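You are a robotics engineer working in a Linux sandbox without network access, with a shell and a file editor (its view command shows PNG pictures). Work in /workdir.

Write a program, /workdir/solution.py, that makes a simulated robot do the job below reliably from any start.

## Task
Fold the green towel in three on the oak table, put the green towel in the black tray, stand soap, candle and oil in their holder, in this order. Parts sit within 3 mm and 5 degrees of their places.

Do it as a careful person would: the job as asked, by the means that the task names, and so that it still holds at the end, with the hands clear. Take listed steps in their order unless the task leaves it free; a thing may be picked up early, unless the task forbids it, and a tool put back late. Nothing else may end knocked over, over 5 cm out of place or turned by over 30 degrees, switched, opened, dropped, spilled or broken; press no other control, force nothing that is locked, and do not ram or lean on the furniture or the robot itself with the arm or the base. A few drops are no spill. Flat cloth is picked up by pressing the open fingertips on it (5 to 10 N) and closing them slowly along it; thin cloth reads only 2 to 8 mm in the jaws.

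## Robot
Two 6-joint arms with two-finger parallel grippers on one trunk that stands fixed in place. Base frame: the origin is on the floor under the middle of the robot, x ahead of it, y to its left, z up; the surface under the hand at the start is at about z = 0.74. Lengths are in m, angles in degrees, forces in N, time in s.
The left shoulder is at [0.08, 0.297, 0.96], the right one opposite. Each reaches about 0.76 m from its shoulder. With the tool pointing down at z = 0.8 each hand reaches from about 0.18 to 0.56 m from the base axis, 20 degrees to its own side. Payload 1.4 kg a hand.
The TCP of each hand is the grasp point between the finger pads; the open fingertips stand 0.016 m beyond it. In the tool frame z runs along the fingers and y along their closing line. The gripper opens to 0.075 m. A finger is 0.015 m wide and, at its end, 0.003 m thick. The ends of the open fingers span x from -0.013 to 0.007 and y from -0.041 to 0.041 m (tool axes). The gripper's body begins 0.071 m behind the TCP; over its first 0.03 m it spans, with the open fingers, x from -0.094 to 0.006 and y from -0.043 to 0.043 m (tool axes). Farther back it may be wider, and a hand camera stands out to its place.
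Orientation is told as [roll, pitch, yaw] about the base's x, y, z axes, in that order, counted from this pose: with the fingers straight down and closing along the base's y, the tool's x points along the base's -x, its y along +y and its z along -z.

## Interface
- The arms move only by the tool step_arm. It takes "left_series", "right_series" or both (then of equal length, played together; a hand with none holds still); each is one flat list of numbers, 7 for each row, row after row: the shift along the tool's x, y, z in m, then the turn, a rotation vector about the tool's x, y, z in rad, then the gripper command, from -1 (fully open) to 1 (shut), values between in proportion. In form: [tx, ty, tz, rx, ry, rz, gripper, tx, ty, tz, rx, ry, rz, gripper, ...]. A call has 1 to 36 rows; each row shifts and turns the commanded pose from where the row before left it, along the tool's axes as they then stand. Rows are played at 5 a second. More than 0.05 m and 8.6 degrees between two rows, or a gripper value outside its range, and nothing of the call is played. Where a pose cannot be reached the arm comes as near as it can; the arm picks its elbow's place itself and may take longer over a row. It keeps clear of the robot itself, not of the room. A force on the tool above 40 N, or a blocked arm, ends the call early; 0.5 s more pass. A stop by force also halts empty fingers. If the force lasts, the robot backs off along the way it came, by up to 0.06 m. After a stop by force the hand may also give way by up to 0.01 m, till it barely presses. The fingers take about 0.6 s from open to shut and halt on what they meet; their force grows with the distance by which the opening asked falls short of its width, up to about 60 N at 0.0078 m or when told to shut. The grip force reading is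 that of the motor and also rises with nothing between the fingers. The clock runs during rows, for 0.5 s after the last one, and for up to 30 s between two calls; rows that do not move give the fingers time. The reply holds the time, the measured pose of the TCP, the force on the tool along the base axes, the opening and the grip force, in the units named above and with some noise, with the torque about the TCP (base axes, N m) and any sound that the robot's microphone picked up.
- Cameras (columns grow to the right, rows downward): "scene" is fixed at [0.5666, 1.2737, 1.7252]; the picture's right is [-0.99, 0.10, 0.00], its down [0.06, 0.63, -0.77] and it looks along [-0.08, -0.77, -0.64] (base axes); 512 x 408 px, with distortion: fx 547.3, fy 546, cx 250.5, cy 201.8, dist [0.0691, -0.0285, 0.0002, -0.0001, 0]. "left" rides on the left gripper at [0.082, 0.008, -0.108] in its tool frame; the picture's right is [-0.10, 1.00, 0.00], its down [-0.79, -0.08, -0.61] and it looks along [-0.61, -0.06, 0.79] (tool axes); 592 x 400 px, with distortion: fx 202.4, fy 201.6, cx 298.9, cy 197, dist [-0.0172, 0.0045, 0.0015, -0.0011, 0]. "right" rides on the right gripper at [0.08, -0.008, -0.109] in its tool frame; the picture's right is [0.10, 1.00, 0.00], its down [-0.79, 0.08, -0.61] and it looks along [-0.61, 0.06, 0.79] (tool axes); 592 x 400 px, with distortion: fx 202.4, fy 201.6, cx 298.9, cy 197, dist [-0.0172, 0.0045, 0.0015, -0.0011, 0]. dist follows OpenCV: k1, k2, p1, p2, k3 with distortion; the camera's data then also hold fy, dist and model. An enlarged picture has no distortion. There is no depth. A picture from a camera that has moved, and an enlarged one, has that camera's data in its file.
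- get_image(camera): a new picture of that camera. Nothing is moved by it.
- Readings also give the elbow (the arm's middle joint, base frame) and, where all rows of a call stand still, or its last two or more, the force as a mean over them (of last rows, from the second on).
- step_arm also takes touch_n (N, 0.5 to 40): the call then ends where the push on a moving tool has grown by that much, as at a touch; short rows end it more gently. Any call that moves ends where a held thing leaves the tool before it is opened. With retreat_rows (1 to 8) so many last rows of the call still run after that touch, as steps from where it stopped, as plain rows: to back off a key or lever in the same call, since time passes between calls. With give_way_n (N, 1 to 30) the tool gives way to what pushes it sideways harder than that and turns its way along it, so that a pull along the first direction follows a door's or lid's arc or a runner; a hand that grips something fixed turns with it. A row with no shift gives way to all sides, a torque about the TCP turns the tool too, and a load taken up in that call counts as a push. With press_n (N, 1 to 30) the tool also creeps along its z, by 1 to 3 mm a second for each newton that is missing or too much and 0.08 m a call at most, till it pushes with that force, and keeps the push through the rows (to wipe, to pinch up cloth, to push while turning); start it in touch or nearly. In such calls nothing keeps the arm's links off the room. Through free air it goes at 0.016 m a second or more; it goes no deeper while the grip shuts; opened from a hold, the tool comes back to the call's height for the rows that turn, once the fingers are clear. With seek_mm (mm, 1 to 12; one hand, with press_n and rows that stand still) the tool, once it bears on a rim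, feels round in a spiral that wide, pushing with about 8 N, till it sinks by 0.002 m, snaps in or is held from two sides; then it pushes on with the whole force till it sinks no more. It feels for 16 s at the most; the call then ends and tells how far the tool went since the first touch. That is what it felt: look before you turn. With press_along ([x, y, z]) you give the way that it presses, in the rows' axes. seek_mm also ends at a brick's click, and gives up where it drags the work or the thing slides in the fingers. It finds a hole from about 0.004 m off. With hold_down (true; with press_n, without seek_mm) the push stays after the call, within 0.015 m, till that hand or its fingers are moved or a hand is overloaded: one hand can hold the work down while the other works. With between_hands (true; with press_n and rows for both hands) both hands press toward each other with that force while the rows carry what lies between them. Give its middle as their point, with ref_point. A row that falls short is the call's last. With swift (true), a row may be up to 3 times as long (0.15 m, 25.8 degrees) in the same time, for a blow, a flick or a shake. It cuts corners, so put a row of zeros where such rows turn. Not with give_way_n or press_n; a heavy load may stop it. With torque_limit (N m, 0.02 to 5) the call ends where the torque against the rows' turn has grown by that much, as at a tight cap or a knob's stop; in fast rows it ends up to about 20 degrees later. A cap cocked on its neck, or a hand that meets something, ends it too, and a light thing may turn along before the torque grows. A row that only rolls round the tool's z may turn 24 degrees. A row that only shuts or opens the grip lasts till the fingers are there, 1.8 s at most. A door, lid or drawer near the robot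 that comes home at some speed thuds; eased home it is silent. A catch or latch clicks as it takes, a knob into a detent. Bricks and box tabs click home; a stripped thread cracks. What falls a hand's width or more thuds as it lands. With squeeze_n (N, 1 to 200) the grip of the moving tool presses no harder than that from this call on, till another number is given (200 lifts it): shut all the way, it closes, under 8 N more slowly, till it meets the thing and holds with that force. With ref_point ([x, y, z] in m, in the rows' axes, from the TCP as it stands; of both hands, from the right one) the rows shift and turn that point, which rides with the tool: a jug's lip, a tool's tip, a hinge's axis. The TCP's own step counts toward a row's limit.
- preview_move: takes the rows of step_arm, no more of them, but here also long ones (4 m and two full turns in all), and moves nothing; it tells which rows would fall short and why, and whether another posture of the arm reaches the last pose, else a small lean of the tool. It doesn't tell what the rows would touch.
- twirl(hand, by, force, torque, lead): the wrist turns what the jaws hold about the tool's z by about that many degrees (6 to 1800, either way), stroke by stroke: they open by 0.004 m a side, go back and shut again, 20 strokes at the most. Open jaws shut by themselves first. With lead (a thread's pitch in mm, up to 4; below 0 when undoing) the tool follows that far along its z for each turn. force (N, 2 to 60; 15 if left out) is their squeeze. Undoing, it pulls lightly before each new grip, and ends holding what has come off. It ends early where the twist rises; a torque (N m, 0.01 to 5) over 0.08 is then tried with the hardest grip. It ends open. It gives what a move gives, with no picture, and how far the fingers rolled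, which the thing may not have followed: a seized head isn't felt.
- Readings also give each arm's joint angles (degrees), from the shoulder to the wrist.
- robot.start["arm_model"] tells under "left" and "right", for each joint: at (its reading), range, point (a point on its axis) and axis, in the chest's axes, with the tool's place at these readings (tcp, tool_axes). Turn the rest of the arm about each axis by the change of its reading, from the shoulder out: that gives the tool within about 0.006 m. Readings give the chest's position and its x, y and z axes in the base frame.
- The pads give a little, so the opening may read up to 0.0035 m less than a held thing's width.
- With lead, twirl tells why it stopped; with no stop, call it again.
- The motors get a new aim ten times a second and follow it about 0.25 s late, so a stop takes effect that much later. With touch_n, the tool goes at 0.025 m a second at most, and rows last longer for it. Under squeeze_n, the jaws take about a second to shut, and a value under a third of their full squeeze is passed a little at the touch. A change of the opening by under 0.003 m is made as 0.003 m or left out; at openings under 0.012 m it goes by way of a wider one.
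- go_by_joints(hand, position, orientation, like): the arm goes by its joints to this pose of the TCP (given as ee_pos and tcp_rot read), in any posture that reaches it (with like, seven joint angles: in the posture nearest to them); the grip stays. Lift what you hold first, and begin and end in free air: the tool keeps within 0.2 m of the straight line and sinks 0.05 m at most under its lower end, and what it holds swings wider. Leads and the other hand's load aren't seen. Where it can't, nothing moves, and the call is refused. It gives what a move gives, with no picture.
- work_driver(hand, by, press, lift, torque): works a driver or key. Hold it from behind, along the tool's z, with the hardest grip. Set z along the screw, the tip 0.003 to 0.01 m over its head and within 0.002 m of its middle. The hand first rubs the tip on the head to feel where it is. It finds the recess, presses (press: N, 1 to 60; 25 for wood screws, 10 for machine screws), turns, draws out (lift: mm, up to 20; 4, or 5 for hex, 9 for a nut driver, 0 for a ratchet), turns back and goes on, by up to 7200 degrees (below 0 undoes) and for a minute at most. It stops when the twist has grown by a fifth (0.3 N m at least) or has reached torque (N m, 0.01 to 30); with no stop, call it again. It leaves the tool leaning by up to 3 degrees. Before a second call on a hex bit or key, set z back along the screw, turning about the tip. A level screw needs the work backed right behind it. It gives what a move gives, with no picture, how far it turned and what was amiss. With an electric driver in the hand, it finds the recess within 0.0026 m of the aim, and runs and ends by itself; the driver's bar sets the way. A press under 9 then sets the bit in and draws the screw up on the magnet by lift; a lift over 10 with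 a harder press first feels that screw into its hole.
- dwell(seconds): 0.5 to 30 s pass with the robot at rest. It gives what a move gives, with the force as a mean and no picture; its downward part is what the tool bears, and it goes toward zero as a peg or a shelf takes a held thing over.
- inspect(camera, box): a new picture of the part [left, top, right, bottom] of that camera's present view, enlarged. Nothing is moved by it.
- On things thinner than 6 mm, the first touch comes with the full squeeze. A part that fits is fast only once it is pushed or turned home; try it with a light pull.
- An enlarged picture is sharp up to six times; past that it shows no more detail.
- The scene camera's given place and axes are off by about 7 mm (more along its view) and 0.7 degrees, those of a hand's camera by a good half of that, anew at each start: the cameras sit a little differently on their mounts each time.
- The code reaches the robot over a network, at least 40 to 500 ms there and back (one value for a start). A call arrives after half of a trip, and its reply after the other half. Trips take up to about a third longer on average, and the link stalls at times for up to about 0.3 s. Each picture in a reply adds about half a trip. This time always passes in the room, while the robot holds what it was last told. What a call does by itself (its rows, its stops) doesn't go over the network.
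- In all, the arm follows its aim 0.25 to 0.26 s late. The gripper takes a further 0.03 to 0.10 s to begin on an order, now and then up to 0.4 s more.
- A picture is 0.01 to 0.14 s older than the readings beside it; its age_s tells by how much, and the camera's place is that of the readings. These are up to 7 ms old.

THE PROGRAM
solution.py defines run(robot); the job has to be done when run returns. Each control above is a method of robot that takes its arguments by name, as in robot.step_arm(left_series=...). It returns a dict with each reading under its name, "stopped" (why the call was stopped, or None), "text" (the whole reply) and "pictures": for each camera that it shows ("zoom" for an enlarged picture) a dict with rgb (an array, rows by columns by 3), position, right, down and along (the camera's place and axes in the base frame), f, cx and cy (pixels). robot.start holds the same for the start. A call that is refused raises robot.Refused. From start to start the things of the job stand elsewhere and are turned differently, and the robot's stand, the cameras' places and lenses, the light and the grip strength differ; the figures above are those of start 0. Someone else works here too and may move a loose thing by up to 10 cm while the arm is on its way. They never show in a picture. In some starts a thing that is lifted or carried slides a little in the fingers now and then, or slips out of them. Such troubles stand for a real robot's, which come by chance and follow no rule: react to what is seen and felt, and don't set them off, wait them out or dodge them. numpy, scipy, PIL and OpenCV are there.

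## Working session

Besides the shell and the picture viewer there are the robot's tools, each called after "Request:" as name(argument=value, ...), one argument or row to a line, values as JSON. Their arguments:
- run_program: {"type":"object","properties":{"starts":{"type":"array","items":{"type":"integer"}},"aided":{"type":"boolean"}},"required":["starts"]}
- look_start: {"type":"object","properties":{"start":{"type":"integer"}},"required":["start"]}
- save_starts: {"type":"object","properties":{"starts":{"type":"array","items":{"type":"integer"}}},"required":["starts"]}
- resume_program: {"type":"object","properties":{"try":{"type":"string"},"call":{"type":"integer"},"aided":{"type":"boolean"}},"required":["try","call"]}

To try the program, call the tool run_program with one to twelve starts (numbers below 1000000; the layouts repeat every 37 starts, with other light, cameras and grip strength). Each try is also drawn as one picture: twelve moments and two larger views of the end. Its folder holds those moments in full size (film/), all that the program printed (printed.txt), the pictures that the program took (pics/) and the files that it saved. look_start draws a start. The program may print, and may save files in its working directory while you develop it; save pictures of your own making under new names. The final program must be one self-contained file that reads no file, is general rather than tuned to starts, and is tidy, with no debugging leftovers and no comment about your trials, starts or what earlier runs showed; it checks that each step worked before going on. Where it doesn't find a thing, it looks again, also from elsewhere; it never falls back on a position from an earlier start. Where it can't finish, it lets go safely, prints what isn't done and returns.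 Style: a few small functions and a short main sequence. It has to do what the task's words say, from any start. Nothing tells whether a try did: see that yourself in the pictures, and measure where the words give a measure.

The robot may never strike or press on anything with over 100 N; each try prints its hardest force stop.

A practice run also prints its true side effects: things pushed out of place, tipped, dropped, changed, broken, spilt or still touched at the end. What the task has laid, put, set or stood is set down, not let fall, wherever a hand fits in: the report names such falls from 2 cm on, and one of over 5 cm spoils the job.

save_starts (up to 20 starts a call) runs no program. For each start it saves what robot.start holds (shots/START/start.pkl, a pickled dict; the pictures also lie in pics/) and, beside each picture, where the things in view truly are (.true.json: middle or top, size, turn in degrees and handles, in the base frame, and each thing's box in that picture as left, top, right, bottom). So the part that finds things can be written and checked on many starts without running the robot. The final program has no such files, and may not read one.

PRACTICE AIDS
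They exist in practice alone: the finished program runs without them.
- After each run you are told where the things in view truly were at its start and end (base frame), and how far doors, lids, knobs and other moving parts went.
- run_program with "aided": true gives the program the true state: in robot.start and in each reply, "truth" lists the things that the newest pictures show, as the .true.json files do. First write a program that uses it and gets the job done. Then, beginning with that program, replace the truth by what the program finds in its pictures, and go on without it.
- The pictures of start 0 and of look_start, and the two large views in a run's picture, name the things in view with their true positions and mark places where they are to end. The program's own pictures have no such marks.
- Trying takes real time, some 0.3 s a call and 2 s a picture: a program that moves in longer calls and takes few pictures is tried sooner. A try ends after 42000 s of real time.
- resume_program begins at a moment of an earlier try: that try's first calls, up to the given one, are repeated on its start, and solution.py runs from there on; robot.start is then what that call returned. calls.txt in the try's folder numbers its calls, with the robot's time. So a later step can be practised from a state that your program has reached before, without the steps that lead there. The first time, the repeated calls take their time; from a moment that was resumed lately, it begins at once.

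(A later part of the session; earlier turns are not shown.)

```bash
cd /workdir/dev; cat p0_core.py p1_arm.py
```

```text
"""Fold the towel in three, lay it in the tray, then stand soap, candle and oil in their holder."""
from collections import namedtuple
from functools import cached_property, lru_cache
from itertools import chain, permutations, product

import cv2
import numpy as np
from scipy import ndimage, optimize
from scipy.spatial import ConvexHull, distance
from scipy.spatial.transform import Rotation

TABLE = 0.74
TABLE_SIZE = (0.69, 1.18)
TRAY_SIZE = (0.359, 0.229)
TRAY_FLOOR, TRAY_RIM = TABLE + 0.005, TABLE + 0.022
UP = np.array([0.0, 0.0, 1.0])
DOWN = np.diag([-1.0, 1.0, -1.0])
rad = np.radians


class Failed(Exception):
    """A step did not work."""


# ---------------------------------------------------------------- geometry

def norm(v):
    return float(np.linalg.norm(v))


def unit(v):
    return np.asarray(v, float) / max(norm(v), 1e-12)


def heading(angle):
    return np.array([np.cos(angle), np.sin(angle), 0.0])


def azimuth(v):
    return float(np.arctan2(v[1], v[0]))


def wrap(angle, period=2 * np.pi):
    return (angle + period / 2) % period - period / 2


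def at(point, z):
    return np.array([point[0], point[1], z], float)


def turn(vector):
    return cv2.Rodrigues(np.array(vector, float))[0]


def turn_between(a, b):
    return Rotation.from_matrix(a[:3, :3].T @ b[:3, :3]).as_rotvec()


def pose(p, R=np.eye(3)):
    T = np.eye(4)
    T[:3, :3], T[:3, 3] = R, p
    return T


def motion(x):
    """The pose given by a shift and a rotation vector."""
    return pose(x[:3], turn(x[3:6]))


def upright(p, yaw):
    return pose(p, turn(yaw * UP))


def inverse(T):
    return pose(-T[:3, :3].T @ T[:3, 3], T[:3, :3].T)


def shifted(T, by):
    return pose(T[:3, 3] + by, T[:3, :3])


def blend(a, b, share):
    return pose(a[:3, 3] + share * (b[:3, 3] - a[:3, 3]), a[:3, :3] @ turn(share * turn_between(a, b)))


def apply(T, points):
    return np.asarray(points, float) @ T[:3, :3].T + T[:3, 3]


def tool(yaw, tilt=0.0, toward=None):
    """Tool axes: fingers down, turned by yaw, then leaning by tilt so that they point toward an azimuth."""
    toward = yaw if toward is None else toward
    return turn(tilt * heading(toward - np.pi / 2)) @ turn(yaw * UP) @ DOWN


def outside(T, size, points):
    """Signed distance in the plane from a rectangle to points; below zero inside it."""
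    d = np.abs(apply(inverse(T), points)[..., :2]) - np.array(size[:2]) / 2
    return np.linalg.norm(np.maximum(d, 0), axis=-1) + np.minimum(d.max(-1), 0)


def ring(radius, z, centre=(0, 0), count=32):
    a = np.linspace(0, 2 * np.pi, count, endpoint=False)
    return np.column_stack([centre[0] + radius * np.cos(a), centre[1] + radius * np.sin(a), np.full(count, z)])


def rectangle(size, z=0.0, centre=(0, 0)):
    return np.array([[centre[0] + a * size[0] / 2, centre[1] + b * size[1] / 2, z]
                     for a, b in ((1, 1), (-1, 1), (-1, -1), (1, -1))])


def along_loop(loop, step):
    """Points spread along a closed polygon, and its direction at each."""
    points, ways = [], []
    for a, b in zip(loop, np.roll(loop, -1, 0)):
        count = max(1, round(norm(b - a) / step))
        points += [a + (b - a) * (i + 0.5) / count for i in range(count)]
        ways += [unit(b - a)] * count
    return np.array(points), np.array(ways)


# ---------------------------------------------------------------- kinematics

UPPER_ARM, FOREARM, WRIST_DROP = 0.264, 0.25224, 0.074
WRIST = np.array([-0.044, 0.0, -0.1663])
FOREARM_KINK = rad(13.76)
JOINT_RANGE = rad([[-140, -60, 12, -88, -88, -118], [140, 118, 146, 88, 88, 118]])


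def joints_for(shoulder, T, offsets=0.0):
    """Joint angles for a tool pose, and the degrees left to the nearest limit (below zero: out of reach)."""
    w = apply(T, WRIST) - shoulder
    swing = azimuth(w)
    M = turn(-swing * UP) @ T[:3, :3]
    pitch = np.arctan2(-M[0, 2], -M[2, 2])
    r = np.hypot(w[0], w[1]) - 0.02 + WRIST_DROP * np.sin(pitch)
    h = w[2] + WRIST_DROP * np.cos(pitch)
    c = (r * r + h * h - UPPER_ARM ** 2 - FOREARM ** 2) / (2 * UPPER_ARM * FOREARM)
    bend = np.arccos(np.clip(c, -1, 1))
    lift = np.arctan2(r, h) - np.arctan2(FOREARM * np.sin(bend), UPPER_ARM + FOREARM * np.cos(bend))
    q = np.array([swing, lift, bend, wrap(np.pi + pitch - lift - bend - FOREARM_KINK),
                  np.arcsin(np.clip(M[1, 2], -1, 1)), np.arctan2(-M[1, 0], M[1, 1])])
    slack = np.degrees(min((q - offsets - JOINT_RANGE[0]).min(), (JOINT_RANGE[1] - q + offsets).min()))
    return q, slack - 100 * max(abs(c) - 1, 0)


def pose_for(shoulder, q):
    pitch = q[1] + q[2] + q[3] + FOREARM_KINK - np.pi
    r = 0.02 + UPPER_ARM * np.sin(q[1]) + FOREARM * np.sin(q[1] + q[2]) - WRIST_DROP * np.sin(pitch)
    h = UPPER_ARM * np.cos(q[1]) + FOREARM * np.cos(q[1] + q[2]) - WRIST_DROP * np.cos(pitch)
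    R = turn(q[0] * UP) @ turn([0, pitch, 0]) @ turn([q[4], 0, 0]) @ turn(q[5] * UP) @ DOWN
    return pose(shoulder + r * heading(q[0]) + h * UP - R @ WRIST, R)


# ---------------------------------------------------------------- pictures

WOOD = np.array([1.0, 0.72, 0.42])


def pose_of_picture(picture):
    axes = np.column_stack([picture[key] for key in ("right", "down", "along")])
    return pose(picture["position"], Rotation.from_matrix(axes).as_matrix())


class View:
    """A picture with its camera model and the colour classes of its pixels."""

    def __init__(self, picture, gains=1.0):
        self.rgb = (picture["rgb"] * (np.ones(3) * gains / 255)).astype(np.float32)
        self.size = np.array(self.rgb.shape[1::-1])
        self.stated = self.T = pose_of_picture(picture)
        self.f = np.array([picture["f"], picture.get("fy", picture["f"])], float)
        self.c = np.array([picture["cx"], picture["cy"]], float)
        self.dist = np.array(picture.get("dist", np.zeros(5)), float)
        self.hidden = np.zeros(self.rgb.shape[:2], bool)

    def pixels(self, points, T=None):
        local = apply(inverse(self.T if T is None else T), points)
        x, y = np.moveaxis(local[..., :2] / np.maximum(local[..., 2:], 1e-3), -1, 0)
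        k1, k2, p1, p2, k3 = self.dist
        r2 = np.minimum(x * x + y * y, 4.0)
        gain = 1 + r2 * (k1 + r2 * (k2 + r2 * k3))
        near = r2 < 4.0
        u = x * gain + near * (2 * p1 * x * y + p2 * (r2 + 2 * x * x))
        v = y * gain + near * (2 * p2 * x * y + p1 * (r2 + 2 * y * y))
        return np.stack([u, v], -1) * self.f + self.c

    def rays(self, pixels):
        plain = (np.asarray(pixels, float) - self.c) / self.f
        flat = cv2.undistortPoints(plain.reshape(-1, 1, 2), np.eye(3), self.dist).reshape(plain.shape)
        return np.concatenate([flat, np.ones_like(flat[..., :1])], -1) @ self.T[:3, :3].T

    def on_plane(self, pixels, z=TABLE):
        rays = self.rays(pixels)
        return self.T[:3, 3] + rays * (z - self.T[2, 3]) / np.minimum(rays[..., 2:], -1e-3)

    def shows(self, pixels, border=0):
        return np.all((pixels >= border) & (pixels <= self.size - 1 - border), axis=-1)

    def scale(self, point):
        """Pixels per metre at a point."""
        return self.f[0] / max(apply(inverse(self.T), point)[2], 0.02)

    def cover(self, points, border=0):
        """The pixels covered by the convex hull of some points, with a border so many pixels wide."""
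        image = np.zeros(self.size[::-1], np.uint8)
        loop = cv2.convexHull(np.clip(self.pixels(points), -1e4, 1e4).round().astype(np.int32))
        cv2.fillConvexPoly(image, loop, 1)
        cv2.polylines(image, [loop], True, 1, int(np.clip(2 * border, 1, 250)))
        return image > 0

    @cached_property
    def smooth(self):
        return cv2.split(cv2.GaussianBlur(self.rgb, (0, 0), 0.7))

    @cached_property
    def hsv(self):
        return cv2.split(cv2.cvtColor(cv2.merge(self.smooth), cv2.COLOR_RGB2HSV))

    def mask(self, colour):
        h, s, v = self.hsv
        return {"wood": lambda: (h > 26) & (h < 40) & (s > 0.49) & (s < 0.75) & (v > 0.3),
                "bare": lambda: (h > 22) & (h < 42) & (s > 0.46) & (v > 0.2),
                "stone": lambda: (h > 15) & (h < 55) & (s < 0.44) & (v > 0.45),
                "black": lambda: (v < 0.2) | ((s < 0.4) & (v < 0.62) & ((h < 50) | (s < 0.15))),
                "towel": lambda: (h > 38) & (h < 170) & (np.log(cv2.merge(self.smooth) + 0.02) @ [-0.62, 1, -0.38] > 0.06),
                "hem": lambda: (h > 20) & (h < 70) & (s > 0.1) & (s < 0.46) & (v > 0.3),
                "soap": lambda: (h > 265) & (h < 358) & (s > 0.12) & (s < 0.55) & (v > 0.2),
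                "candle": lambda: ((h < 21) | (h > 355)) & (s > 0.58) & (v > 0.25),
                "oil": lambda: (h > 205) & (h < 262) & (s > 0.35) & (v > 0.12)}[colour]()

    def contrast(self, name):
        """An image in which the named thing is brighter than what lies round it; the own hand is left out."""
        r, g, b = self.smooth
        image = {"table": lambda: r - b, "tray": lambda: b - r, "holder": lambda: b,
                 "soap": lambda: np.clip(3 * (b - g) / (r + g + b + 0.1), -0.15, 0.12),
                 "candle": lambda: np.clip((r - 1.5 * g) / (r + g + 0.1), -0.03, 0.2),
                 "oil": lambda: np.clip((b - 0.42 * r) / (r + b + 0.04), -1, 0.4)}[name]()
        return np.where(self.hidden, np.nan, image)


def sample(image, pixels):
    """Values of an image at pixels, zero outside of it."""
    pixels = np.clip(pixels, -1e4, 1e4).astype(np.float32)
    grid = pixels if pixels.ndim == 3 else pixels[None]
    values = cv2.remap(np.asarray(image, np.float32), grid, None, cv2.INTER_LINEAR)
    return values if pixels.ndim == 3 else values[0]


def plan_grid(T, half, step):
    """A square grid of points in the x-y plane of a pose; columns run along its x."""
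    line = np.arange(-round(half / step), round(half / step) + 1) * step
    x, y = np.meshgrid(line, line)
    return apply(T, np.stack([x, y, 0 * x], -1))


def white_balance(picture):
    """Gains that give the oak its usual colour in this camera."""
    view = View(picture)
    colours = sample(view.rgb, view.pixels(plan_grid(pose([0.53, -0.1, TABLE]), 0.25, 0.005))).reshape(-1, 3)
    oak = colours[(colours[:, 0] > 1.5 * colours[:, 2]) & (colours[:, 0] > 1.15 * colours[:, 1]) & (colours[:, 0] > 0.3)]
    return WOOD / np.median(oak / oak[:, :1], axis=0) if len(oak) > 50 else np.ones(3)


def blobs(mask, least):
    """Pixel lists of a mask's connected parts, the largest first."""
    count, labels, stats, _ = cv2.connectedComponentsWithStats(mask.astype(np.uint8))
    order = sorted(range(1, count), key=lambda i: -stats[i, cv2.CC_STAT_AREA])
    return [np.argwhere(labels == i)[:, ::-1].astype(float) for i in order if stats[i, cv2.CC_STAT_AREA] >= least]


def hull_middle(pixels):
    """Centre and area of the convex hull of some pixels."""
    m = cv2.moments(cv2.convexHull((pixels - pixels[0]).astype(np.float32)))
    return pixels[0] + np.array([m["m10"], m["m01"]]) / max(m["m00"], 1e-9), m["m00"]


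# ---------------------------------------------------------------- cameras and arms

TIP, WIDEST = 0.016, 0.075
CAMERA_PLACE = np.array([0.081, 0.0, -0.109])
BODY = np.array([0.165, 0.42, 1.05])
ELBOW_ROOM = 0.012
USUAL_SAG = rad([0.3, 0.25, 0.6, 0.3])


class Camera:
    """Takes pictures and gives them their calibrated pose."""

    def __init__(self, robot, name, leeway):
        self.robot, self.name = robot, name
        self.leeway, self.errors = leeway, np.zeros(len(leeway))
        self.first = pose_of_picture(robot.start["pictures"][name])
        self.gains = white_balance(robot.start["pictures"][name])

    def look(self):
        return self.view_of(self.robot.get_image(camera=self.name)["pictures"][self.name])

    def zoom(self, view, points):
        """An enlarged picture of the part of the present view that holds some points."""
        pixels = np.clip(view.pixels(points), 0, view.size - 1)
        half = (view.size - 1) / 2 * np.clip((np.ptp(pixels, axis=0) / view.size).max(), 1 / 6, 1)
        middle = np.clip((pixels.min(0) + pixels.max(0)) / 2, half, view.size - 1 - half)
        reply = self.robot.inspect(camera=self.name, box=[int(v) for v in np.r_[middle - half, middle + half]])
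        return self.view_of(reply["pictures"]["zoom"], view)

    def view_of(self, picture, whole=None):
        view = View(picture, self.gains)
        view.source, view.lens = self, (whole or view).stated
        view.T = self.camera_pose(view)
        return view


class SceneCamera(Camera):
    def __init__(self, robot):
        super().__init__(robot, "scene", np.r_[0.007, 0.007, 0.012, rad([0.7, 0.7, 0.7, 1.5])])

    def camera_pose(self, view):
        return upright(0, self.errors[6]) @ self.first @ motion(self.errors) @ inverse(self.first) @ view.stated


def gravity_loads(q):
    """How hard gravity turns the four joints that carry the hand, each on a scale of about one."""
    pitch = q[1] + q[2] + q[3] + FOREARM_KINK - np.pi
    hand = -0.8 * np.sin(pitch) - 0.1 * np.cos(pitch)
    fore = np.sin(q[1] + q[2]) + 0.35 * hand
    return np.array([np.sin(q[1]) + 0.6 * fore, fore, hand, -np.sin(q[4]) * np.cos(pitch)])


def hand_parts(width):
    """The two fingers and the body of the gripper, as corners of convex shapes in the tool frame."""
    finger = np.array([[x, width / 2 + y, z] for z, xs, thick in (
        (TIP, (-0.011, 0.005), 0.003), (-0.04, (-0.025, 0.011), 0.017), (-0.064, (-0.03, 0.011), 0.021))
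        for x in xs for y in (0, thick)])
    return finger, finger * [1, -1, 1], np.array(list(product((-0.094, 0.01), (-0.043, 0.043), (-0.067, -0.1))))


CAMERA_BODY = np.array(list(product((0.064, 0.1), (-0.024, 0.024), (-0.095, -0.13))))


@lru_cache(None)
def hand_faces(width):
    return [ConvexHull(part).equations for part in hand_parts(width) + (CAMERA_BODY,)]


def clearance(T, width, points):
    """How far a hand with this opening keeps from some points."""
    local = apply(inverse(T), points)
    return min((local @ faces[:, :3].T + faces[:, 3]).max(1).min(initial=1.0) for faces in hand_faces(round(width, 3)))


def lowest_point(T):
    return apply(T, np.vstack(hand_parts(WIDEST) + (CAMERA_BODY,)))[:, 2].min()


class Arm(Camera):
    """An arm with its hand camera. Its errors are those of the joints, their sag, the camera and the shoulder."""

    def __init__(self, robot, name):
        super().__init__(robot, name, np.r_[rad([1.0] * 3 + [2.0] * 3), rad([0.3] * 4), [0.005] * 3, rad([0.4] * 3),
                                            [0.002] * 3, rad([0.4, 0.9, 0.3])])
        self.side = 1 if name == "left" else -1
        self.shoulder = np.array([0.06, 0.3 * self.side, 0.96])
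        self.opening, self.other = WIDEST, None
        self.take(robot.start)
        self.mount = inverse(self.read) @ self.first

    def take(self, reply):
        axes = Rotation.from_euler("xyz", reply[self.name + "_tcp_rot"], degrees=True).as_matrix() @ DOWN
        self.read = pose(reply[self.name + "_ee_pos"], axes)
        self.width = reply[self.name + "_grip_width"]

    def slip(self, q):
        return self.errors[:6] + np.r_[0, (USUAL_SAG + self.errors[6:10]) * gravity_loads(q), 0]

    def stand(self):
        return pose(self.shoulder) @ motion(self.errors[16:]) @ pose(-self.shoulder)

    def to_true(self, read):
        q = joints_for(self.shoulder, read)[0]
        return self.stand() @ pose_for(self.shoulder, q + self.slip(q))

    def to_read(self, T):
        q = joints_for(self.shoulder, inverse(self.stand()) @ T)[0]
        return pose_for(self.shoulder, q - self.slip(q))

    @property
    def T(self):
        return self.to_true(self.read)

    @property
    def tip(self):
        return apply(self.T, TIP * UP)

    def hand_pose(self, view):
        return self.to_true(view.lens @ inverse(self.mount))

    def camera_pose(self, view):
        on_mount = pose(CAMERA_PLACE) @ motion(self.errors[10:16]) @ pose(-CAMERA_PLACE) @ self.mount
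        return self.hand_pose(view) @ on_mount @ inverse(view.lens) @ view.stated

    def view_of(self, picture, whole=None):
        view = super().view_of(picture, whole)
        view.hand = self.hand_pose(view)
        view.hidden = np.any([view.cover(apply(view.hand, part), view.f[0] / 60) for part in hand_parts(self.width)], 0)
        return view

    def slack(self, T):
        return joints_for(self.shoulder, T, self.errors[:6])[1]

    def within_range(self, read):
        q, slack = joints_for(self.shoulder, read)
        return read if slack >= 0 else pose_for(self.shoulder, np.clip(q, *JOINT_RANGE))

    def bearing(self, point):
        return azimuth(point - self.shoulder)

    def balls(self, T):
        """Balls (x, y, z, radius) that enclose the arm in a pose."""
        q = joints_for(self.shoulder, T)[0]
        out = heading(q[0])
        elbow = self.shoulder + (0.02 + UPPER_ARM * np.sin(q[1])) * out + UPPER_ARM * np.cos(q[1]) * UP
        wrist = elbow + FOREARM * (np.sin(q[1] + q[2]) * out + np.cos(q[1] + q[2]) * UP)
        links = np.vstack([np.linspace(self.shoulder, elbow, 5), np.linspace(elbow, wrist, 6)[1:]])
        hand = apply(T, [WRIST, [-0.044, 0, -0.1], [-0.005, 0, -0.045], [0, 0, 0], [0.03, 0, -0.12], CAMERA_PLACE])
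        motor = hand[0] + 0.06 * np.cross(unit(hand[0] - wrist), heading(q[0] + np.pi / 2))
        return np.column_stack([np.vstack([links, motor, hand]), [0.045] * 12 + [0.062, 0.042, 0.025, 0.02, 0.02]])

    def reaches(self, T, slack=8):
        """Whether a pose lies well within the joints' ranges and keeps the hand off the robot's body."""
        if self.slack(T) < slack:
            return False
        hand = self.balls(T)[10:]
        beyond = np.maximum(np.abs(hand[:, :3]) - BODY, 0)
        return bool(np.all(np.linalg.norm(beyond, axis=1) > hand[:, 3]))

    def allows(self, T, slack=8):
        """Whether it reaches a pose clear of the other arm, as that stands now."""
        return self.reaches(T, slack) and gap_between({self: T, self.other: self.other.T}) > ELBOW_ROOM

    def eased(self, T):
        """A pose, or else the nearest one farther out or farther to the arm's own side that it allows."""
        out, aside = heading(self.bearing(T[:3, 3])), np.array([0.0, self.side, 0.0])
        steps = sorted(product(np.arange(0, 0.11, 0.02), repeat=2), key=sum)
        return next((U for U in (shifted(T, a * out + b * aside) for a, b in steps) if self.allows(U, 2)), T)

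    def leaning(self, point, yaw=None, least=0, slack=8):
        """The pose with the fingertips at a point, leaning outward no more than it must; None out of reach."""
        toward = self.bearing(point)
        for tilt in rad(np.arange(least, 125, 2.0)):
            T = pose(point, tool(toward if yaw is None else yaw, tilt, toward)) @ pose(-TIP * UP)
            if self.slack(T) >= slack:
                return T
        return None

    def raised(self, T, height):
        """A pose lifted till the whole hand is above a height, leaning outward where the reach asks for it."""
        axis, least = heading(self.bearing(T[:3, 3]) - np.pi / 2), min(self.slack(T), 6)
        leant = [pose(T[:3, 3], turn(lean * axis) @ T[:3, :3]) for lean in rad(range(0, 60, 3))]
        lifted = (shifted(U, max(height - lowest_point(U), 0) * UP) for U in leant)
        return next((U for U in lifted if self.slack(U) >= least - 0.01), shifted(T, max(height - lowest_point(T), 0) * UP))

    def parked(self):
        return self.leaning(self.shoulder + 0.25 * heading(self.side * rad(100)) + 0.05 * UP, least=16)

    def arc(self, T, start=None, count=12):
        """Poses on the way to a pose on which all joints turn evenly."""
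        a, b = (joints_for(self.shoulder, end)[0] for end in (self.T if start is None else start, T))
        return [pose_for(self.shoulder, q) for q in np.linspace(a, b, count + 1)[1:]]


def gap_between(poses):
    """How far the two arms keep from each other in the given poses."""
    a, b = (arm.balls(T) for arm, T in poses.items())
    return float((np.linalg.norm(a[:, None, :3] - b[:, :3], axis=-1) - a[:, None, 3] - b[:, 3]).min())


# ---------------------------------------------------------------- motion

def play(rows, **options):
    """Play rows of (pose as read, opening) for one arm or both; returns why it stopped early, or None."""
    last = {arm: arm.read for arm in rows}
    for first in range(0, len(next(iter(rows.values()))), 36):
        series = {arm: [] for arm in rows}
        for arm in rows:
            for T, arm.opening in rows[arm][first:first + 36]:
                series[arm] += [*apply(inverse(last[arm]), T[:3, 3]), *turn_between(last[arm], T),
                                np.clip(1 - 2 * arm.opening / WIDEST, -1, 1)]
                last[arm] = T
        try:
            reply = arm.robot.step_arm(**{a.name + "_series": [float(v) for v in series[a]] for a in rows}, **options)
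        except arm.robot.Refused as refusal:
            raise Failed(f"a move was refused: {refusal}")
        for arm in rows:
            arm.take(reply)
        if reply["stopped"]:
            return reply["stopped"]
    return None


def rows_along(paths, step, rest):
    """Rows that take arms in step through lists of true poses, and then let them rest."""
    stations = {arm: [arm.read] + [arm.to_read(T) for T in path] for arm, path in paths.items()}
    lengths = np.max([[max(norm(b[:3, 3] - a[:3, 3]) / step, norm(turn_between(a, b)) / min(0.13, 5 * step), 1e-6)
                       for a, b in zip(poses, poses[1:])] for poses in stations.values()], axis=0)
    marks = np.r_[0, np.cumsum(lengths)]
    places = np.interp(np.linspace(0, marks[-1], int(marks[-1]) + 2)[1:], marks, np.arange(len(marks)))
    rows, last = {arm: [] for arm in paths}, {arm: arm.read for arm in paths}
    for place in np.r_[places, [places[-1]] * rest]:
        i = min(int(place), len(lengths) - 1)
        now = {arm: arm.within_range(blend(poses[i], poses[i + 1], place - i)) for arm, poses in stations.items()}
        parts = 1 + int(max(max(norm((T - last[arm])[:3, 3]) / 0.049, norm(turn_between(T, last[arm])) / 0.148) for arm, T in now.items()))
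        for arm, T in now.items():
            rows[arm] += [(blend(last[arm], T, (part + 1) / parts), arm.opening) for part in range(parts)]
        last = now
    return rows


def move(paths, step=0.04, rest=0):
    """Take one arm, or both in step, through lists of true poses, by rows no longer than step."""
    for _ in range(2):
        stopped = play(rows_along(paths, step, rest))
        if stopped:
            raise Failed("a move was stopped: " + stopped)
        paths = {arm: path[-1:] for arm, path in paths.items()}
        short = max(norm((arm.T - path[0])[:3, 3]) for arm, path in paths.items())
        if not 0.03 < short < 0.09:
            break
        log('OFF', round(short, 3)) #D
    if short > 0.03:
        raise Failed("a hand did not get where it was sent")


def settle(arm, T, within=0.001):
    """Go straight to a nearby pose, and make up for what the soft joints fall short by."""
    for _ in range(4):
        move({arm: [T]}, step=0.02, rest=1)
        if norm(arm.T[:3, 3] - T[:3, 3]) < within:
            return


def set_jaws(arms, opening, rows=4, **options):
    return play({arm: [(arm.read, value) for value in np.linspace(min(arm.width, WIDEST), opening, rows + 1)[1:]]
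                 for arm in arms}, **options)


def press(arms, force, openings):
    """Let hands sink straight down till they bear on something with a force, while the jaws take some openings."""
    rows = {arm: [(arm.read @ pose([0.0006 * (i % 2 == 0), 0, 0]), value) for i, value in enumerate(openings)] for arm in arms}
    return play(rows, press_n=force, press_along=[float(v) for v in -unit(sum(arm.T[2, :3] for arm in arms))])
```

```bash
cd /workdir/dev; cat p2_things.py p3_calib.py p4_cell.py
```

```text
# ---------------------------------------------------------------- rigid things

HOLDER_SIZE, PLATE = (0.128, 0.109), 0.015
ITEMS = ("soap", "candle", "oil")
SEATS = {"soap": (0.0, 0.0354), "candle": (-0.0282, -0.0208), "oil": (0.033, -0.0206)}
RIMS = [along_loop(rectangle((0.0655, 0.0235), PLATE + 0.011, SEATS["soap"]), 0.005)[0],
        ring(0.0257, PLATE + 0.011, SEATS["candle"]), ring(0.019, PLATE + 0.014, SEATS["oil"])]


class Thing:
    """A rigid thing: the corners of its convex shape, and the pose of the middle of its foot."""

    def __init__(self, name, shape, size):
        self.name, self.shape, self.size = name, np.vstack(shape), size
        self.T = None

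    @property
    def middle(self):
        return apply(self.T, self.size[2] / 2 * UP)

    @property
    def points(self):
        return apply(self.T, self.shape)

    @cached_property
    def own_skin(self):
        loop = self.shape[cv2.convexHull(self.shape[:, :2].astype(np.float32), returnPoints=False)[:, 0]] * [1, 1, 0]
        points = along_loop(loop, 0.008)[0]
        walls = [points + z * UP for z in np.arange(self.size[2], 0, -0.015)]
        return np.vstack(walls if self.name == "tray" else walls + [points / 2 + self.size[2] * UP])

    @property
    def skin(self):
        """Points all over its surface."""
        return apply(self.T, self.own_skin)

    def outline(self, view, T=None):
        """The corners of the shape that form its outline in a view."""
        pixels = view.pixels(apply(self.T if T is None else T, self.shape)).astype(np.float32)
        return self.shape[cv2.convexHull(pixels, returnPoints=False)[:, 0]]

    def blot(self, view, T=None):
        """Centre and area of its outline in a view."""
        return hull_middle(view.pixels(apply(self.T if T is None else T, self.shape)))


def rounded(size, radius, z):
    corners = ring(radius, z, count=20) @ turn(np.pi / 20 * UP).T
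    return corners + np.sign(corners) * [size[0] / 2 - radius, size[1] / 2 - radius, 0]


def box(size, edge):
    inner = np.array(size[:2]) - 2 * edge
    return [rectangle(inner, 0), rectangle(inner, size[2])] + [
        rectangle(inner + grown, z) for z in (edge, size[2] - edge) for grown in ((2 * edge, 0), (0, 2 * edge))]


def new_things():
    return {thing.name: thing for thing in (
        Thing("table", [rectangle(TABLE_SIZE)], TABLE_SIZE + (0.0,)),
        Thing("tray", [rounded(TRAY_SIZE, 0.012, z) for z in (0.002, 0.018)], TRAY_SIZE + (0.022,)),
        Thing("holder", [rectangle(HOLDER_SIZE, PLATE)], HOLDER_SIZE + (0.03,)),
        Thing("soap", box((0.0595, 0.0178, 0.06), 0.002), (0.06, 0.018, 0.06)),
        Thing("candle", [ring(0.0227, 0.001), ring(0.0227, 0.053), ring(0.021, 0.055)], (0.046, 0.046, 0.055)),
        Thing("oil", [ring(0.0165, 0), ring(0.0165, 0.058), ring(0.011, 0.084)], (0.033, 0.033, 0.084)))}


def edge_matches(thing, view, reach):
    """Points on the part of a thing's outline that shows, and the picture's edge near each: pixel, normal, strength."""
    points, ways = along_loop(thing.outline(view), max(thing.size) / 25)
    pixels = view.pixels(apply(thing.T, points))
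    ahead = view.pixels(apply(thing.T, points + 1e-3 * ways)) - pixels
    normals = np.column_stack([ahead[:, 1], -ahead[:, 0]]) / (np.linalg.norm(ahead, axis=1, keepdims=True) + 1e-9)
    span = np.clip(reach * view.scale(thing.middle), 2, 60)
    offsets = np.arange(-span - 1, span + 1.01, 0.5)
    lines = pixels[:, None] + offsets[:, None] * normals[:, None]
    values = np.where(view.shows(lines, 1), sample(view.contrast(thing.name), lines), np.nan)
    drop = np.nan_to_num(values[:, :-4] - values[:, 4:])
    best = np.argmax(drop * (1 - 0.5 * (offsets[2:-2] / span) ** 2), axis=1)
    peak = np.maximum(drop, 0) ** 2 * (np.abs(np.arange(drop.shape[1]) - best[:, None]) <= 3)
    found = pixels + normals * ((peak @ offsets[2:-2]) / (peak.sum(1) + 1e-12))[:, None]
    strength, shown = np.clip(drop[np.arange(len(best)), best] / 0.06, 0, 1), np.isfinite(values).all(1)
    return points[shown], found[shown], normals[shown], strength[shown]


def refine(thing, view, reaches, leeway=(0.05, 0.05, 0, 0, 0, 0.5), frame=None):
    """Fit a thing's pose to a view's edges, within a leeway in some frame; returns how much of its outline matches."""
    frame = pose(thing.middle) if frame is None else frame
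    scale, start, x = view.scale(thing.middle), inverse(frame) @ thing.T, np.zeros(6)
    for reach in reaches:
        points, found, normals, strength = edge_matches(thing, view, reach)

        def gaps(x):
            pixels = view.pixels(apply(frame @ motion(x * leeway) @ start, points))
            return ((pixels - found) * normals).sum(1) / max(reach * scale / 4, 0.5)

        x = optimize.least_squares(lambda x: np.r_[gaps(x) * strength, x], x, loss="cauchy", max_nfev=12).x
        thing.T = frame @ motion(x * leeway) @ start
    return float(((np.abs(gaps(x)) < 2) * strength).sum() / max(len(points), 15))


def best_rectangle(view, thing, filling, yaws, step, allowed=None):
    """Score and pose of the rectangle with the clearest edges, among those that a mask fills well."""
    image, best = view.contrast(thing.name), (-np.inf, None)
    a, b = (round(side / 2 / step) for side in thing.size[:2])
    for yaw in yaws:
        grid = plan_grid(upright([0.5, -0.1, TABLE + thing.shape[:, 2].max()], yaw), 0.8 + a * step, step)
        pixels = view.pixels(grid)
        values = np.where(view.shows(pixels), sample(image, pixels), np.nan)
        score = cv2.blur(sample(filling, pixels), (2 * a + 1, 2 * b + 1))
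        for axis, half, length in ((1, a, (1, 2 * b + 1)), (0, b, (2 * a + 1, 1))):
            rise = np.nan_to_num(np.roll(values, -1, axis) - np.roll(values, 1, axis))
            rise = cv2.blur(np.clip(rise / 0.12, -1, 1), length)
            score += (np.roll(rise, half, axis) - np.roll(rise, -half, axis)) / 4
        if allowed is not None:
            score[~allowed(grid)] = -np.inf
        cell = np.unravel_index(np.argmax(score), score.shape)
        best = max(best, (score[cell], upright(at(grid[cell], TABLE), yaw)), key=lambda entry: entry[0])
    return best


def brass_share(view, T):
    """How well the parts of the holder that differ from its stone agree with its rims in this pose."""
    walls = np.zeros(view.size[::-1], np.uint8)
    for rim, share in product(RIMS, np.linspace(0, 1, 8)):
        loop = view.pixels(apply(T, rim - share * (rim[0, 2] - PLATE) * UP))
        cv2.polylines(walls, [loop.round().astype(np.int32)], True, 1, max(1, round(0.002 * view.scale(T[:3, 3]))))
    plate = view.cover(apply(T, rectangle(np.array(HOLDER_SIZE) - 0.01, PLATE))) & ~view.hidden
    if not walls[plate].any():
        return 0.0
    colour = view.hsv[1][plate]
    return float(np.nan_to_num(np.corrcoef(walls[plate], np.abs(colour - np.median(colour)))[0, 1]))


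def overlap(a, b):
    return (a & b).sum() / max((a | b).sum(), 1)


def spot_item(item, view, table):
    """Set an item's pose from the best patch of its colour on the table; returns whether there is one."""
    mask = view.mask(item.name) & ~view.hidden
    for pixels in blobs(mask, 4):
        middle = view.on_plane(pixels.mean(0), TABLE + item.size[2] / 2)
        area = len(pixels) / view.scale(middle) ** 2
        if outside(table.T, TABLE_SIZE, middle) < 0 and (0.00003 if item.name == "oil" else 0.0005) < area < 0.008:
            item.T = max((upright(at(middle, TABLE), yaw) for yaw in rad(range(0, 180 if item.name == "soap" else 1, 10))),
                         key=lambda T: overlap(view.cover(apply(T, item.shape)), mask))
            return True
    return False


def resting_poses(item):
    """The poses in which an item may stand or lie about where it is."""
    middle, (_, thickness, height) = item.middle, item.size
    standing = [upright(at(middle, TABLE), yaw) for yaw in rad(range(0, 180 if item.name == "soap" else 1, 30))]
    on_side = pose([0, height / 2, thickness / 2], turn([np.pi / 2, 0, 0]))
    return standing + [upright(at(middle, TABLE), yaw) @ on_side for yaw in rad(range(0, 360, 30))]


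def spot_flat(thing, view, table):
    """Set the pose of the tray or the holder from its rectangle on the table; returns whether it shows."""
    colour, step = {"tray": ("black", 0.01), "holder": ("stone", 0.005)}[thing.name]
    score, T = best_rectangle(view, thing, view.mask(colour) * 0.6, rad(np.arange(-90, 90, 6)), step,
                              lambda grid: outside(table.T, TABLE_SIZE, grid) < -0.04)
    if score > 0.55:
        thing.T = T
    return score > 0.55


def sharpen(thing, view):
    """Fit a thing that is roughly known to a close view; returns the share of its outline that matches."""
    if thing.name == "tray":
        return refine(thing, view, (0.04, 0.02, 0.012))
    if thing.name in ITEMS:
        return refine(thing, view, (0.03, 0.015, 0.007, 0.003))
    start, tries = thing.T, []
    for quarter in range(4):
        thing.T = start @ upright(0, quarter * np.pi / 2)
        tries.append((refine(thing, view, (0.015, 0.007, 0.004)), thing.T))
    share, thing.T = max(tries, key=lambda entry: 0.3 * entry[0] + brass_share(view, entry[1]))
    return share


# ---------------------------------------------------------------- calibration

FINGERTIPS = np.array([[0.004, -0.0397, TIP], [0.004, 0.0397, TIP]])


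def colour_blot(thing, view):
    """Middle of the patch of a thing's colour near where it is expected, if that shows whole; else None."""
    expected, area = thing.blot(view)
    spoilt = ndimage.binary_dilation(view.hidden, border_value=1)
    for pixels in blobs(view.mask(thing.name), max(0.5 * area, 25)):
        middle, size = hull_middle(pixels)
        if norm(middle - expected) < 0.05 * view.scale(thing.middle) + 0.12 * view.f[0] and 0.6 < size / area < 1.4:
            return None if spoilt[tuple(pixels.astype(int).T[::-1])].any() else middle
    return None


def adjust(views, things, errors_in, trust=1.0):
    """Fit the calibration of the views' cameras and the things' places so that errors_in(view) gets small."""
    sources = list(dict.fromkeys(view.source for view in views))
    places = [thing.T for thing in things]
    leeway = np.concatenate([source.leeway for source in sources] + [[0.03, 0.03, 0.2]] * len(things))

    def errors(x, chosen=views):
        values = x * leeway
        for source in sources:
            source.errors, values = np.split(values, [len(source.leeway)])
        for thing, T, (dx, dy, yaw) in zip(things, places, values.reshape(-1, 3)):
            thing.T = T @ upright([dx, dy, 0], yaw)
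        for view in chosen:
            view.T = view.source.camera_pose(view)
        return np.concatenate([errors_in(view) for view in chosen])

    x = np.concatenate([source.errors / source.leeway for source in sources] + [np.zeros(3 * len(things))])
    for softness in (8, 3, 1, 1):
        now = errors(x)
        slopes = np.column_stack([(errors(x + 0.01 * step) - now) / 0.01 for step in np.eye(len(x))])
        change = np.zeros(len(x))
        for _ in range(6):
            weighed = trust * slopes.T / (1 + ((now + slopes @ change) / softness) ** 2)
            change = np.linalg.solve(weighed @ slopes + np.eye(len(x)), -weighed @ now - x)
        x += change
    return errors(x)


def fingertip_pixels(views):
    """Where the two open fingertips show in a hand's camera: the ends of what stays dark in all its views."""
    found = []
    for expected in views[0].pixels(apply(views[0].hand, FINGERTIPS)):
        window = expected + np.stack(np.meshgrid(*[np.arange(-16, 16.1, 0.25)] * 2), -1)
        light = np.percentile([sample(view.rgb[..., 0], window) for view in views], 80, axis=0)
        finger = blobs(light <= np.percentile(light, [5, 70]).mean(), 1)[0]
        found.append(expected - 16 + finger[finger[:, 1] < finger[:, 1].min() + 6].mean(0) / 4)
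    return np.array(found)


def calibrate(views, things):
    """Calibrate arms and cameras from views of resting things: by patches of colour first, then by edges."""
    marks = [things[name] for name in ("soap", "candle")]
    blots = {view: [(thing, colour_blot(thing, view)) for thing in marks] for view in views}
    tours = {view.source: [v for v in views if v.source is view.source] for view in views if isinstance(view.source, Arm)}
    tips = {tour[0]: fingertip_pixels(tour) for tour in tours.values()}

    def tip_errors(view):
        return (view.pixels(apply(view.source.hand_pose(view), FINGERTIPS)) - tips[view]).ravel() if view in tips else []

    def blot_errors(view):
        return np.r_[tip_errors(view), np.ravel([(thing.blot(view)[0] - middle) / (0.003 * view.f[0])
                                                 for thing, middle in blots[view] if middle is not None])]

    def edge_errors(view):
        return np.concatenate([np.tile(tip_errors(view), 10)] + [
            ((view.pixels(apply(thing.T, points)) - found) * normals).sum(1)[strength > 0.9]
            / (0.002 * view.f[0] + 0.1 * reach * view.scale(thing.middle))
            for thing, points, found, normals, strength in matches[view]])

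    adjust(views, marks, blot_errors)
    marks += [things[name] for name in ("tray", "holder")]
    for reach in (0.03, 0.012, 0.005):
        matches = {view: [(thing, *edge_matches(thing, view, reach)) for thing in marks] for view in views}
        errors = adjust(views, marks, edge_errors, trust=0.1)
    return float(np.median(np.abs(errors)))


def in_clear_view(arm, T, points):
    """Which points the hand's camera would see beyond the fingers in a tool pose."""
    local = apply(inverse(T @ arm.mount), points)
    x, y = (local[:, :2] / np.maximum(local[:, 2:], 1e-3)).T
    return (np.abs(x) < 1.25) & (y > -0.85) & (y < -0.2 + 0.45 * np.maximum(np.abs(x) - 0.3, 0))


def looking_at(point, place, yaw):
    """The tool pose at a place from which the hand's camera has a point in its clear view."""
    axes = tool(yaw)
    for _ in range(3):
        now, wanted = axes @ unit([-0.2, 0, 1]), unit(point - place - axes @ CAMERA_PLACE)
        axes = turn(np.cross(now, wanted)) @ axes
    return pose(place, axes)


def roomy(arm, T, table):
    """Whether a hand that looks about in this pose keeps well away from all things, the robot and the wall."""
    hand = arm.balls(T)[10:]
    return (arm.reaches(T) and (hand[:, 2] - hand[:, 3]).min() > 0.87 and arm.side * T[1, 3] > -0.15
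            and apply(inverse(table.T), hand[:, :3])[:, 0].max() < 0.26)


def tour_poses(arm, things, count=10):
    """Widely differing poses over the table from which the hand's camera sees many of the marks."""
    random, choices = np.random.default_rng(0), []
    marks = np.array([things[name].middle for name in ("soap", "candle", "holder", "tray")])
    for _ in range(2500):
        place = random.uniform([0.22, -0.15, 0.91], [0.62, 0.5, 1.12]) * [1, arm.side, 1]
        T = looking_at(random.dirichlet([0.7] * 4) @ marks, place, arm.bearing(place) + random.uniform(-1.9, 1.9))
        seen = in_clear_view(arm, T, marks)
        if T[2, 2] < -0.4 and seen[:2].any() and roomy(arm, T, things["table"]):
            choices.append((min(seen.sum(), 3), joints_for(arm.shoulder, T)[0]))
    if len(choices) < count:
        raise Failed(f"the {arm.name} hand's camera cannot see enough of the things")
    choices = [q for _, q in sorted(choices, key=lambda entry: -entry[0])[:max(100, len(choices) // 2)]]
    scaled = np.array(choices) * [1.5, 1, 1, 1, 1.5, 0.7]
    chosen, order = [0], [joints_for(arm.shoulder, arm.T)[0]]
    while len(chosen) < count:
        chosen.append(int(np.linalg.norm(scaled[:, None] - scaled[chosen], axis=-1).min(1).argmax()))
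    while chosen:
        order.append(choices[chosen.pop(int(np.argmin([np.abs(choices[i] - order[-1]).max() for i in chosen])))])
    return [pose_for(arm.shoulder, q) for q in order[1:]]


# ---------------------------------------------------------------- the work place

CLEAR = TABLE + 0.13


class Cell:
    """The robot and what it knows of the things on the table."""

    def __init__(self, robot):
        self.robot = robot
        self.left, self.right = self.arms = Arm(robot, "left"), Arm(robot, "right")
        self.left.other, self.right.other = self.right, self.left
        self.scene = SceneCamera(robot)
        self.things, self.lane, self.heap, self.seated = new_things(), None, np.zeros((0, 3)), {}
        self.table, self.tray, self.holder = (self.things[name] for name in ("table", "tray", "holder"))

    def obstacles(self, *left_out):
        return np.vstack([thing.skin for thing in self.things.values() if thing not in left_out + (self.table,)])


def way_to(arm, T):
    """Poses that lead up from the table, across above all things, and down to a pose."""
    start = arm.raised(arm.T, CLEAR)
    return [start] + [arm.eased(arm.raised(station, CLEAR)) for station in arm.arc(arm.raised(T, CLEAR), start)] + [T]


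def travel(goals, rest=0):
    move({arm: way_to(arm, T) for arm, T in goals.items()}, step=0.045, rest=rest)


def park(*arms):
    goals = {arm: arm.parked() for arm in arms if norm(arm.T[:3, 3] - arm.parked()[:3, 3]) > 0.03}
    if goals:
        travel(goals)


def look_down(arm, point, height=0.32):
    """Take a hand over a point of the table, or as near to that as it can, and look at the point."""
    toward = arm.bearing(point)
    for back, aside, lower in sorted(product(np.arange(-0.1, 0.4, 0.03), np.arange(0, 0.2, 0.03), (0, 0.04, 0.08, 0.12)), key=norm):
        place = at(point, TABLE + height - lower) - back * heading(toward) + [0, aside * arm.side, 0]
        T = looking_at(at(point, TABLE), place, toward)
        if arm.allows(T):
            travel({arm: T}, rest=1)
            return arm.look()
    raise Failed(f"the {arm.name} hand cannot look at the towel")


def surroundings(thing, border):
    return (thing.points[:, None] + ring(border, 0, count=8)).reshape(-1, 3)


def spot(cell, thing, view):
    return (spot_item if thing.name in ITEMS else spot_flat)(thing, view, cell.table)


def scene_views(cell, view):
    """The scene camera's view and enlarged parts of it that cover the table, each with the whole view."""
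    yield view, view
    for y, x in product((0.4, 0.05, -0.35), (-0.17, 0.17)):
        yield cell.scene.zoom(view, apply(cell.table.T, rectangle((0.42, 0.46), 0.03, (x, y)))), view


def hand_views(cell):
    """Views of the table from the hands' cameras, one arm at a time; the other has to be parked."""
    for arm in cell.arms:
        for y, x in product((0.3, 0.0, -0.3), (-0.15, 0.15)):
            target = apply(cell.table.T, [x, y * arm.side, 0])
            place = np.clip(at(target, 1.0) * [1, arm.side, 1], [0.3, -0.1, 0], [0.45, 0.5, 2]) * [1, arm.side, 1]
            T = looking_at(target, place, arm.bearing(place))
            if roomy(arm, T, cell.table):
                travel({arm: T}, rest=1)
                yield (arm.look(),) * 2
        park(arm)


def find(cell, thing, views):
    """Look for a thing in one view after another; returns a close view of it."""
    for part, whole in views:
        if spot(cell, thing, part):
            close = whole.source.zoom(whole, surroundings(thing, 0.04))
            if sharpen(thing, close) > 0.5:
                return close
    raise Failed(f"the {thing.name} is not to be seen")


def survey(cell, names=("tray", "holder") + ITEMS):
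    """Find the table and the named things, with the arms out of the way; returns the views that show them."""
    park(*cell.arms)
    views = [cell.scene.look()]
    cell.table.T = best_rectangle(views[0], cell.table, views[0].mask("wood") * 0.5, rad(np.arange(-60, 61, 2)), 0.012)[1]
    refine(cell.table, views[0], (0.03, 0.015, 0.008))
    for name in names:
        views.append(find(cell, cell.things[name], chain(scene_views(cell, views[0]), hand_views(cell))))
        if views[-1].source is not cell.scene:
            park(*cell.arms)
    return views


def get_bearings(cell):
    """Find all things, and calibrate the arms and cameras on them while none of them moves."""
    marks = [cell.things[name] for name in ("tray", "holder", "soap", "candle")]
    for _ in range(3):
        views = survey(cell)
        for arm in cell.arms:
            for T in tour_poses(arm, cell.things):
                travel({arm: T}, rest=1)
                views.append(arm.look())
            park(arm)
        misfit = calibrate(views, cell.things)
        before = [mark.middle for mark in marks]
        survey(cell)
        log("misfit", misfit, [round(1000 * norm(mark.middle - place)) for mark, place in zip(marks, before)])
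        if misfit < 0.7 and all(norm(mark.middle - place) < 0.012 for mark, place in zip(marks, before)):
            return
        for camera in (*cell.arms, cell.scene):
            camera.errors = 0 * camera.errors
    raise Failed("the cameras could not be calibrated")
```

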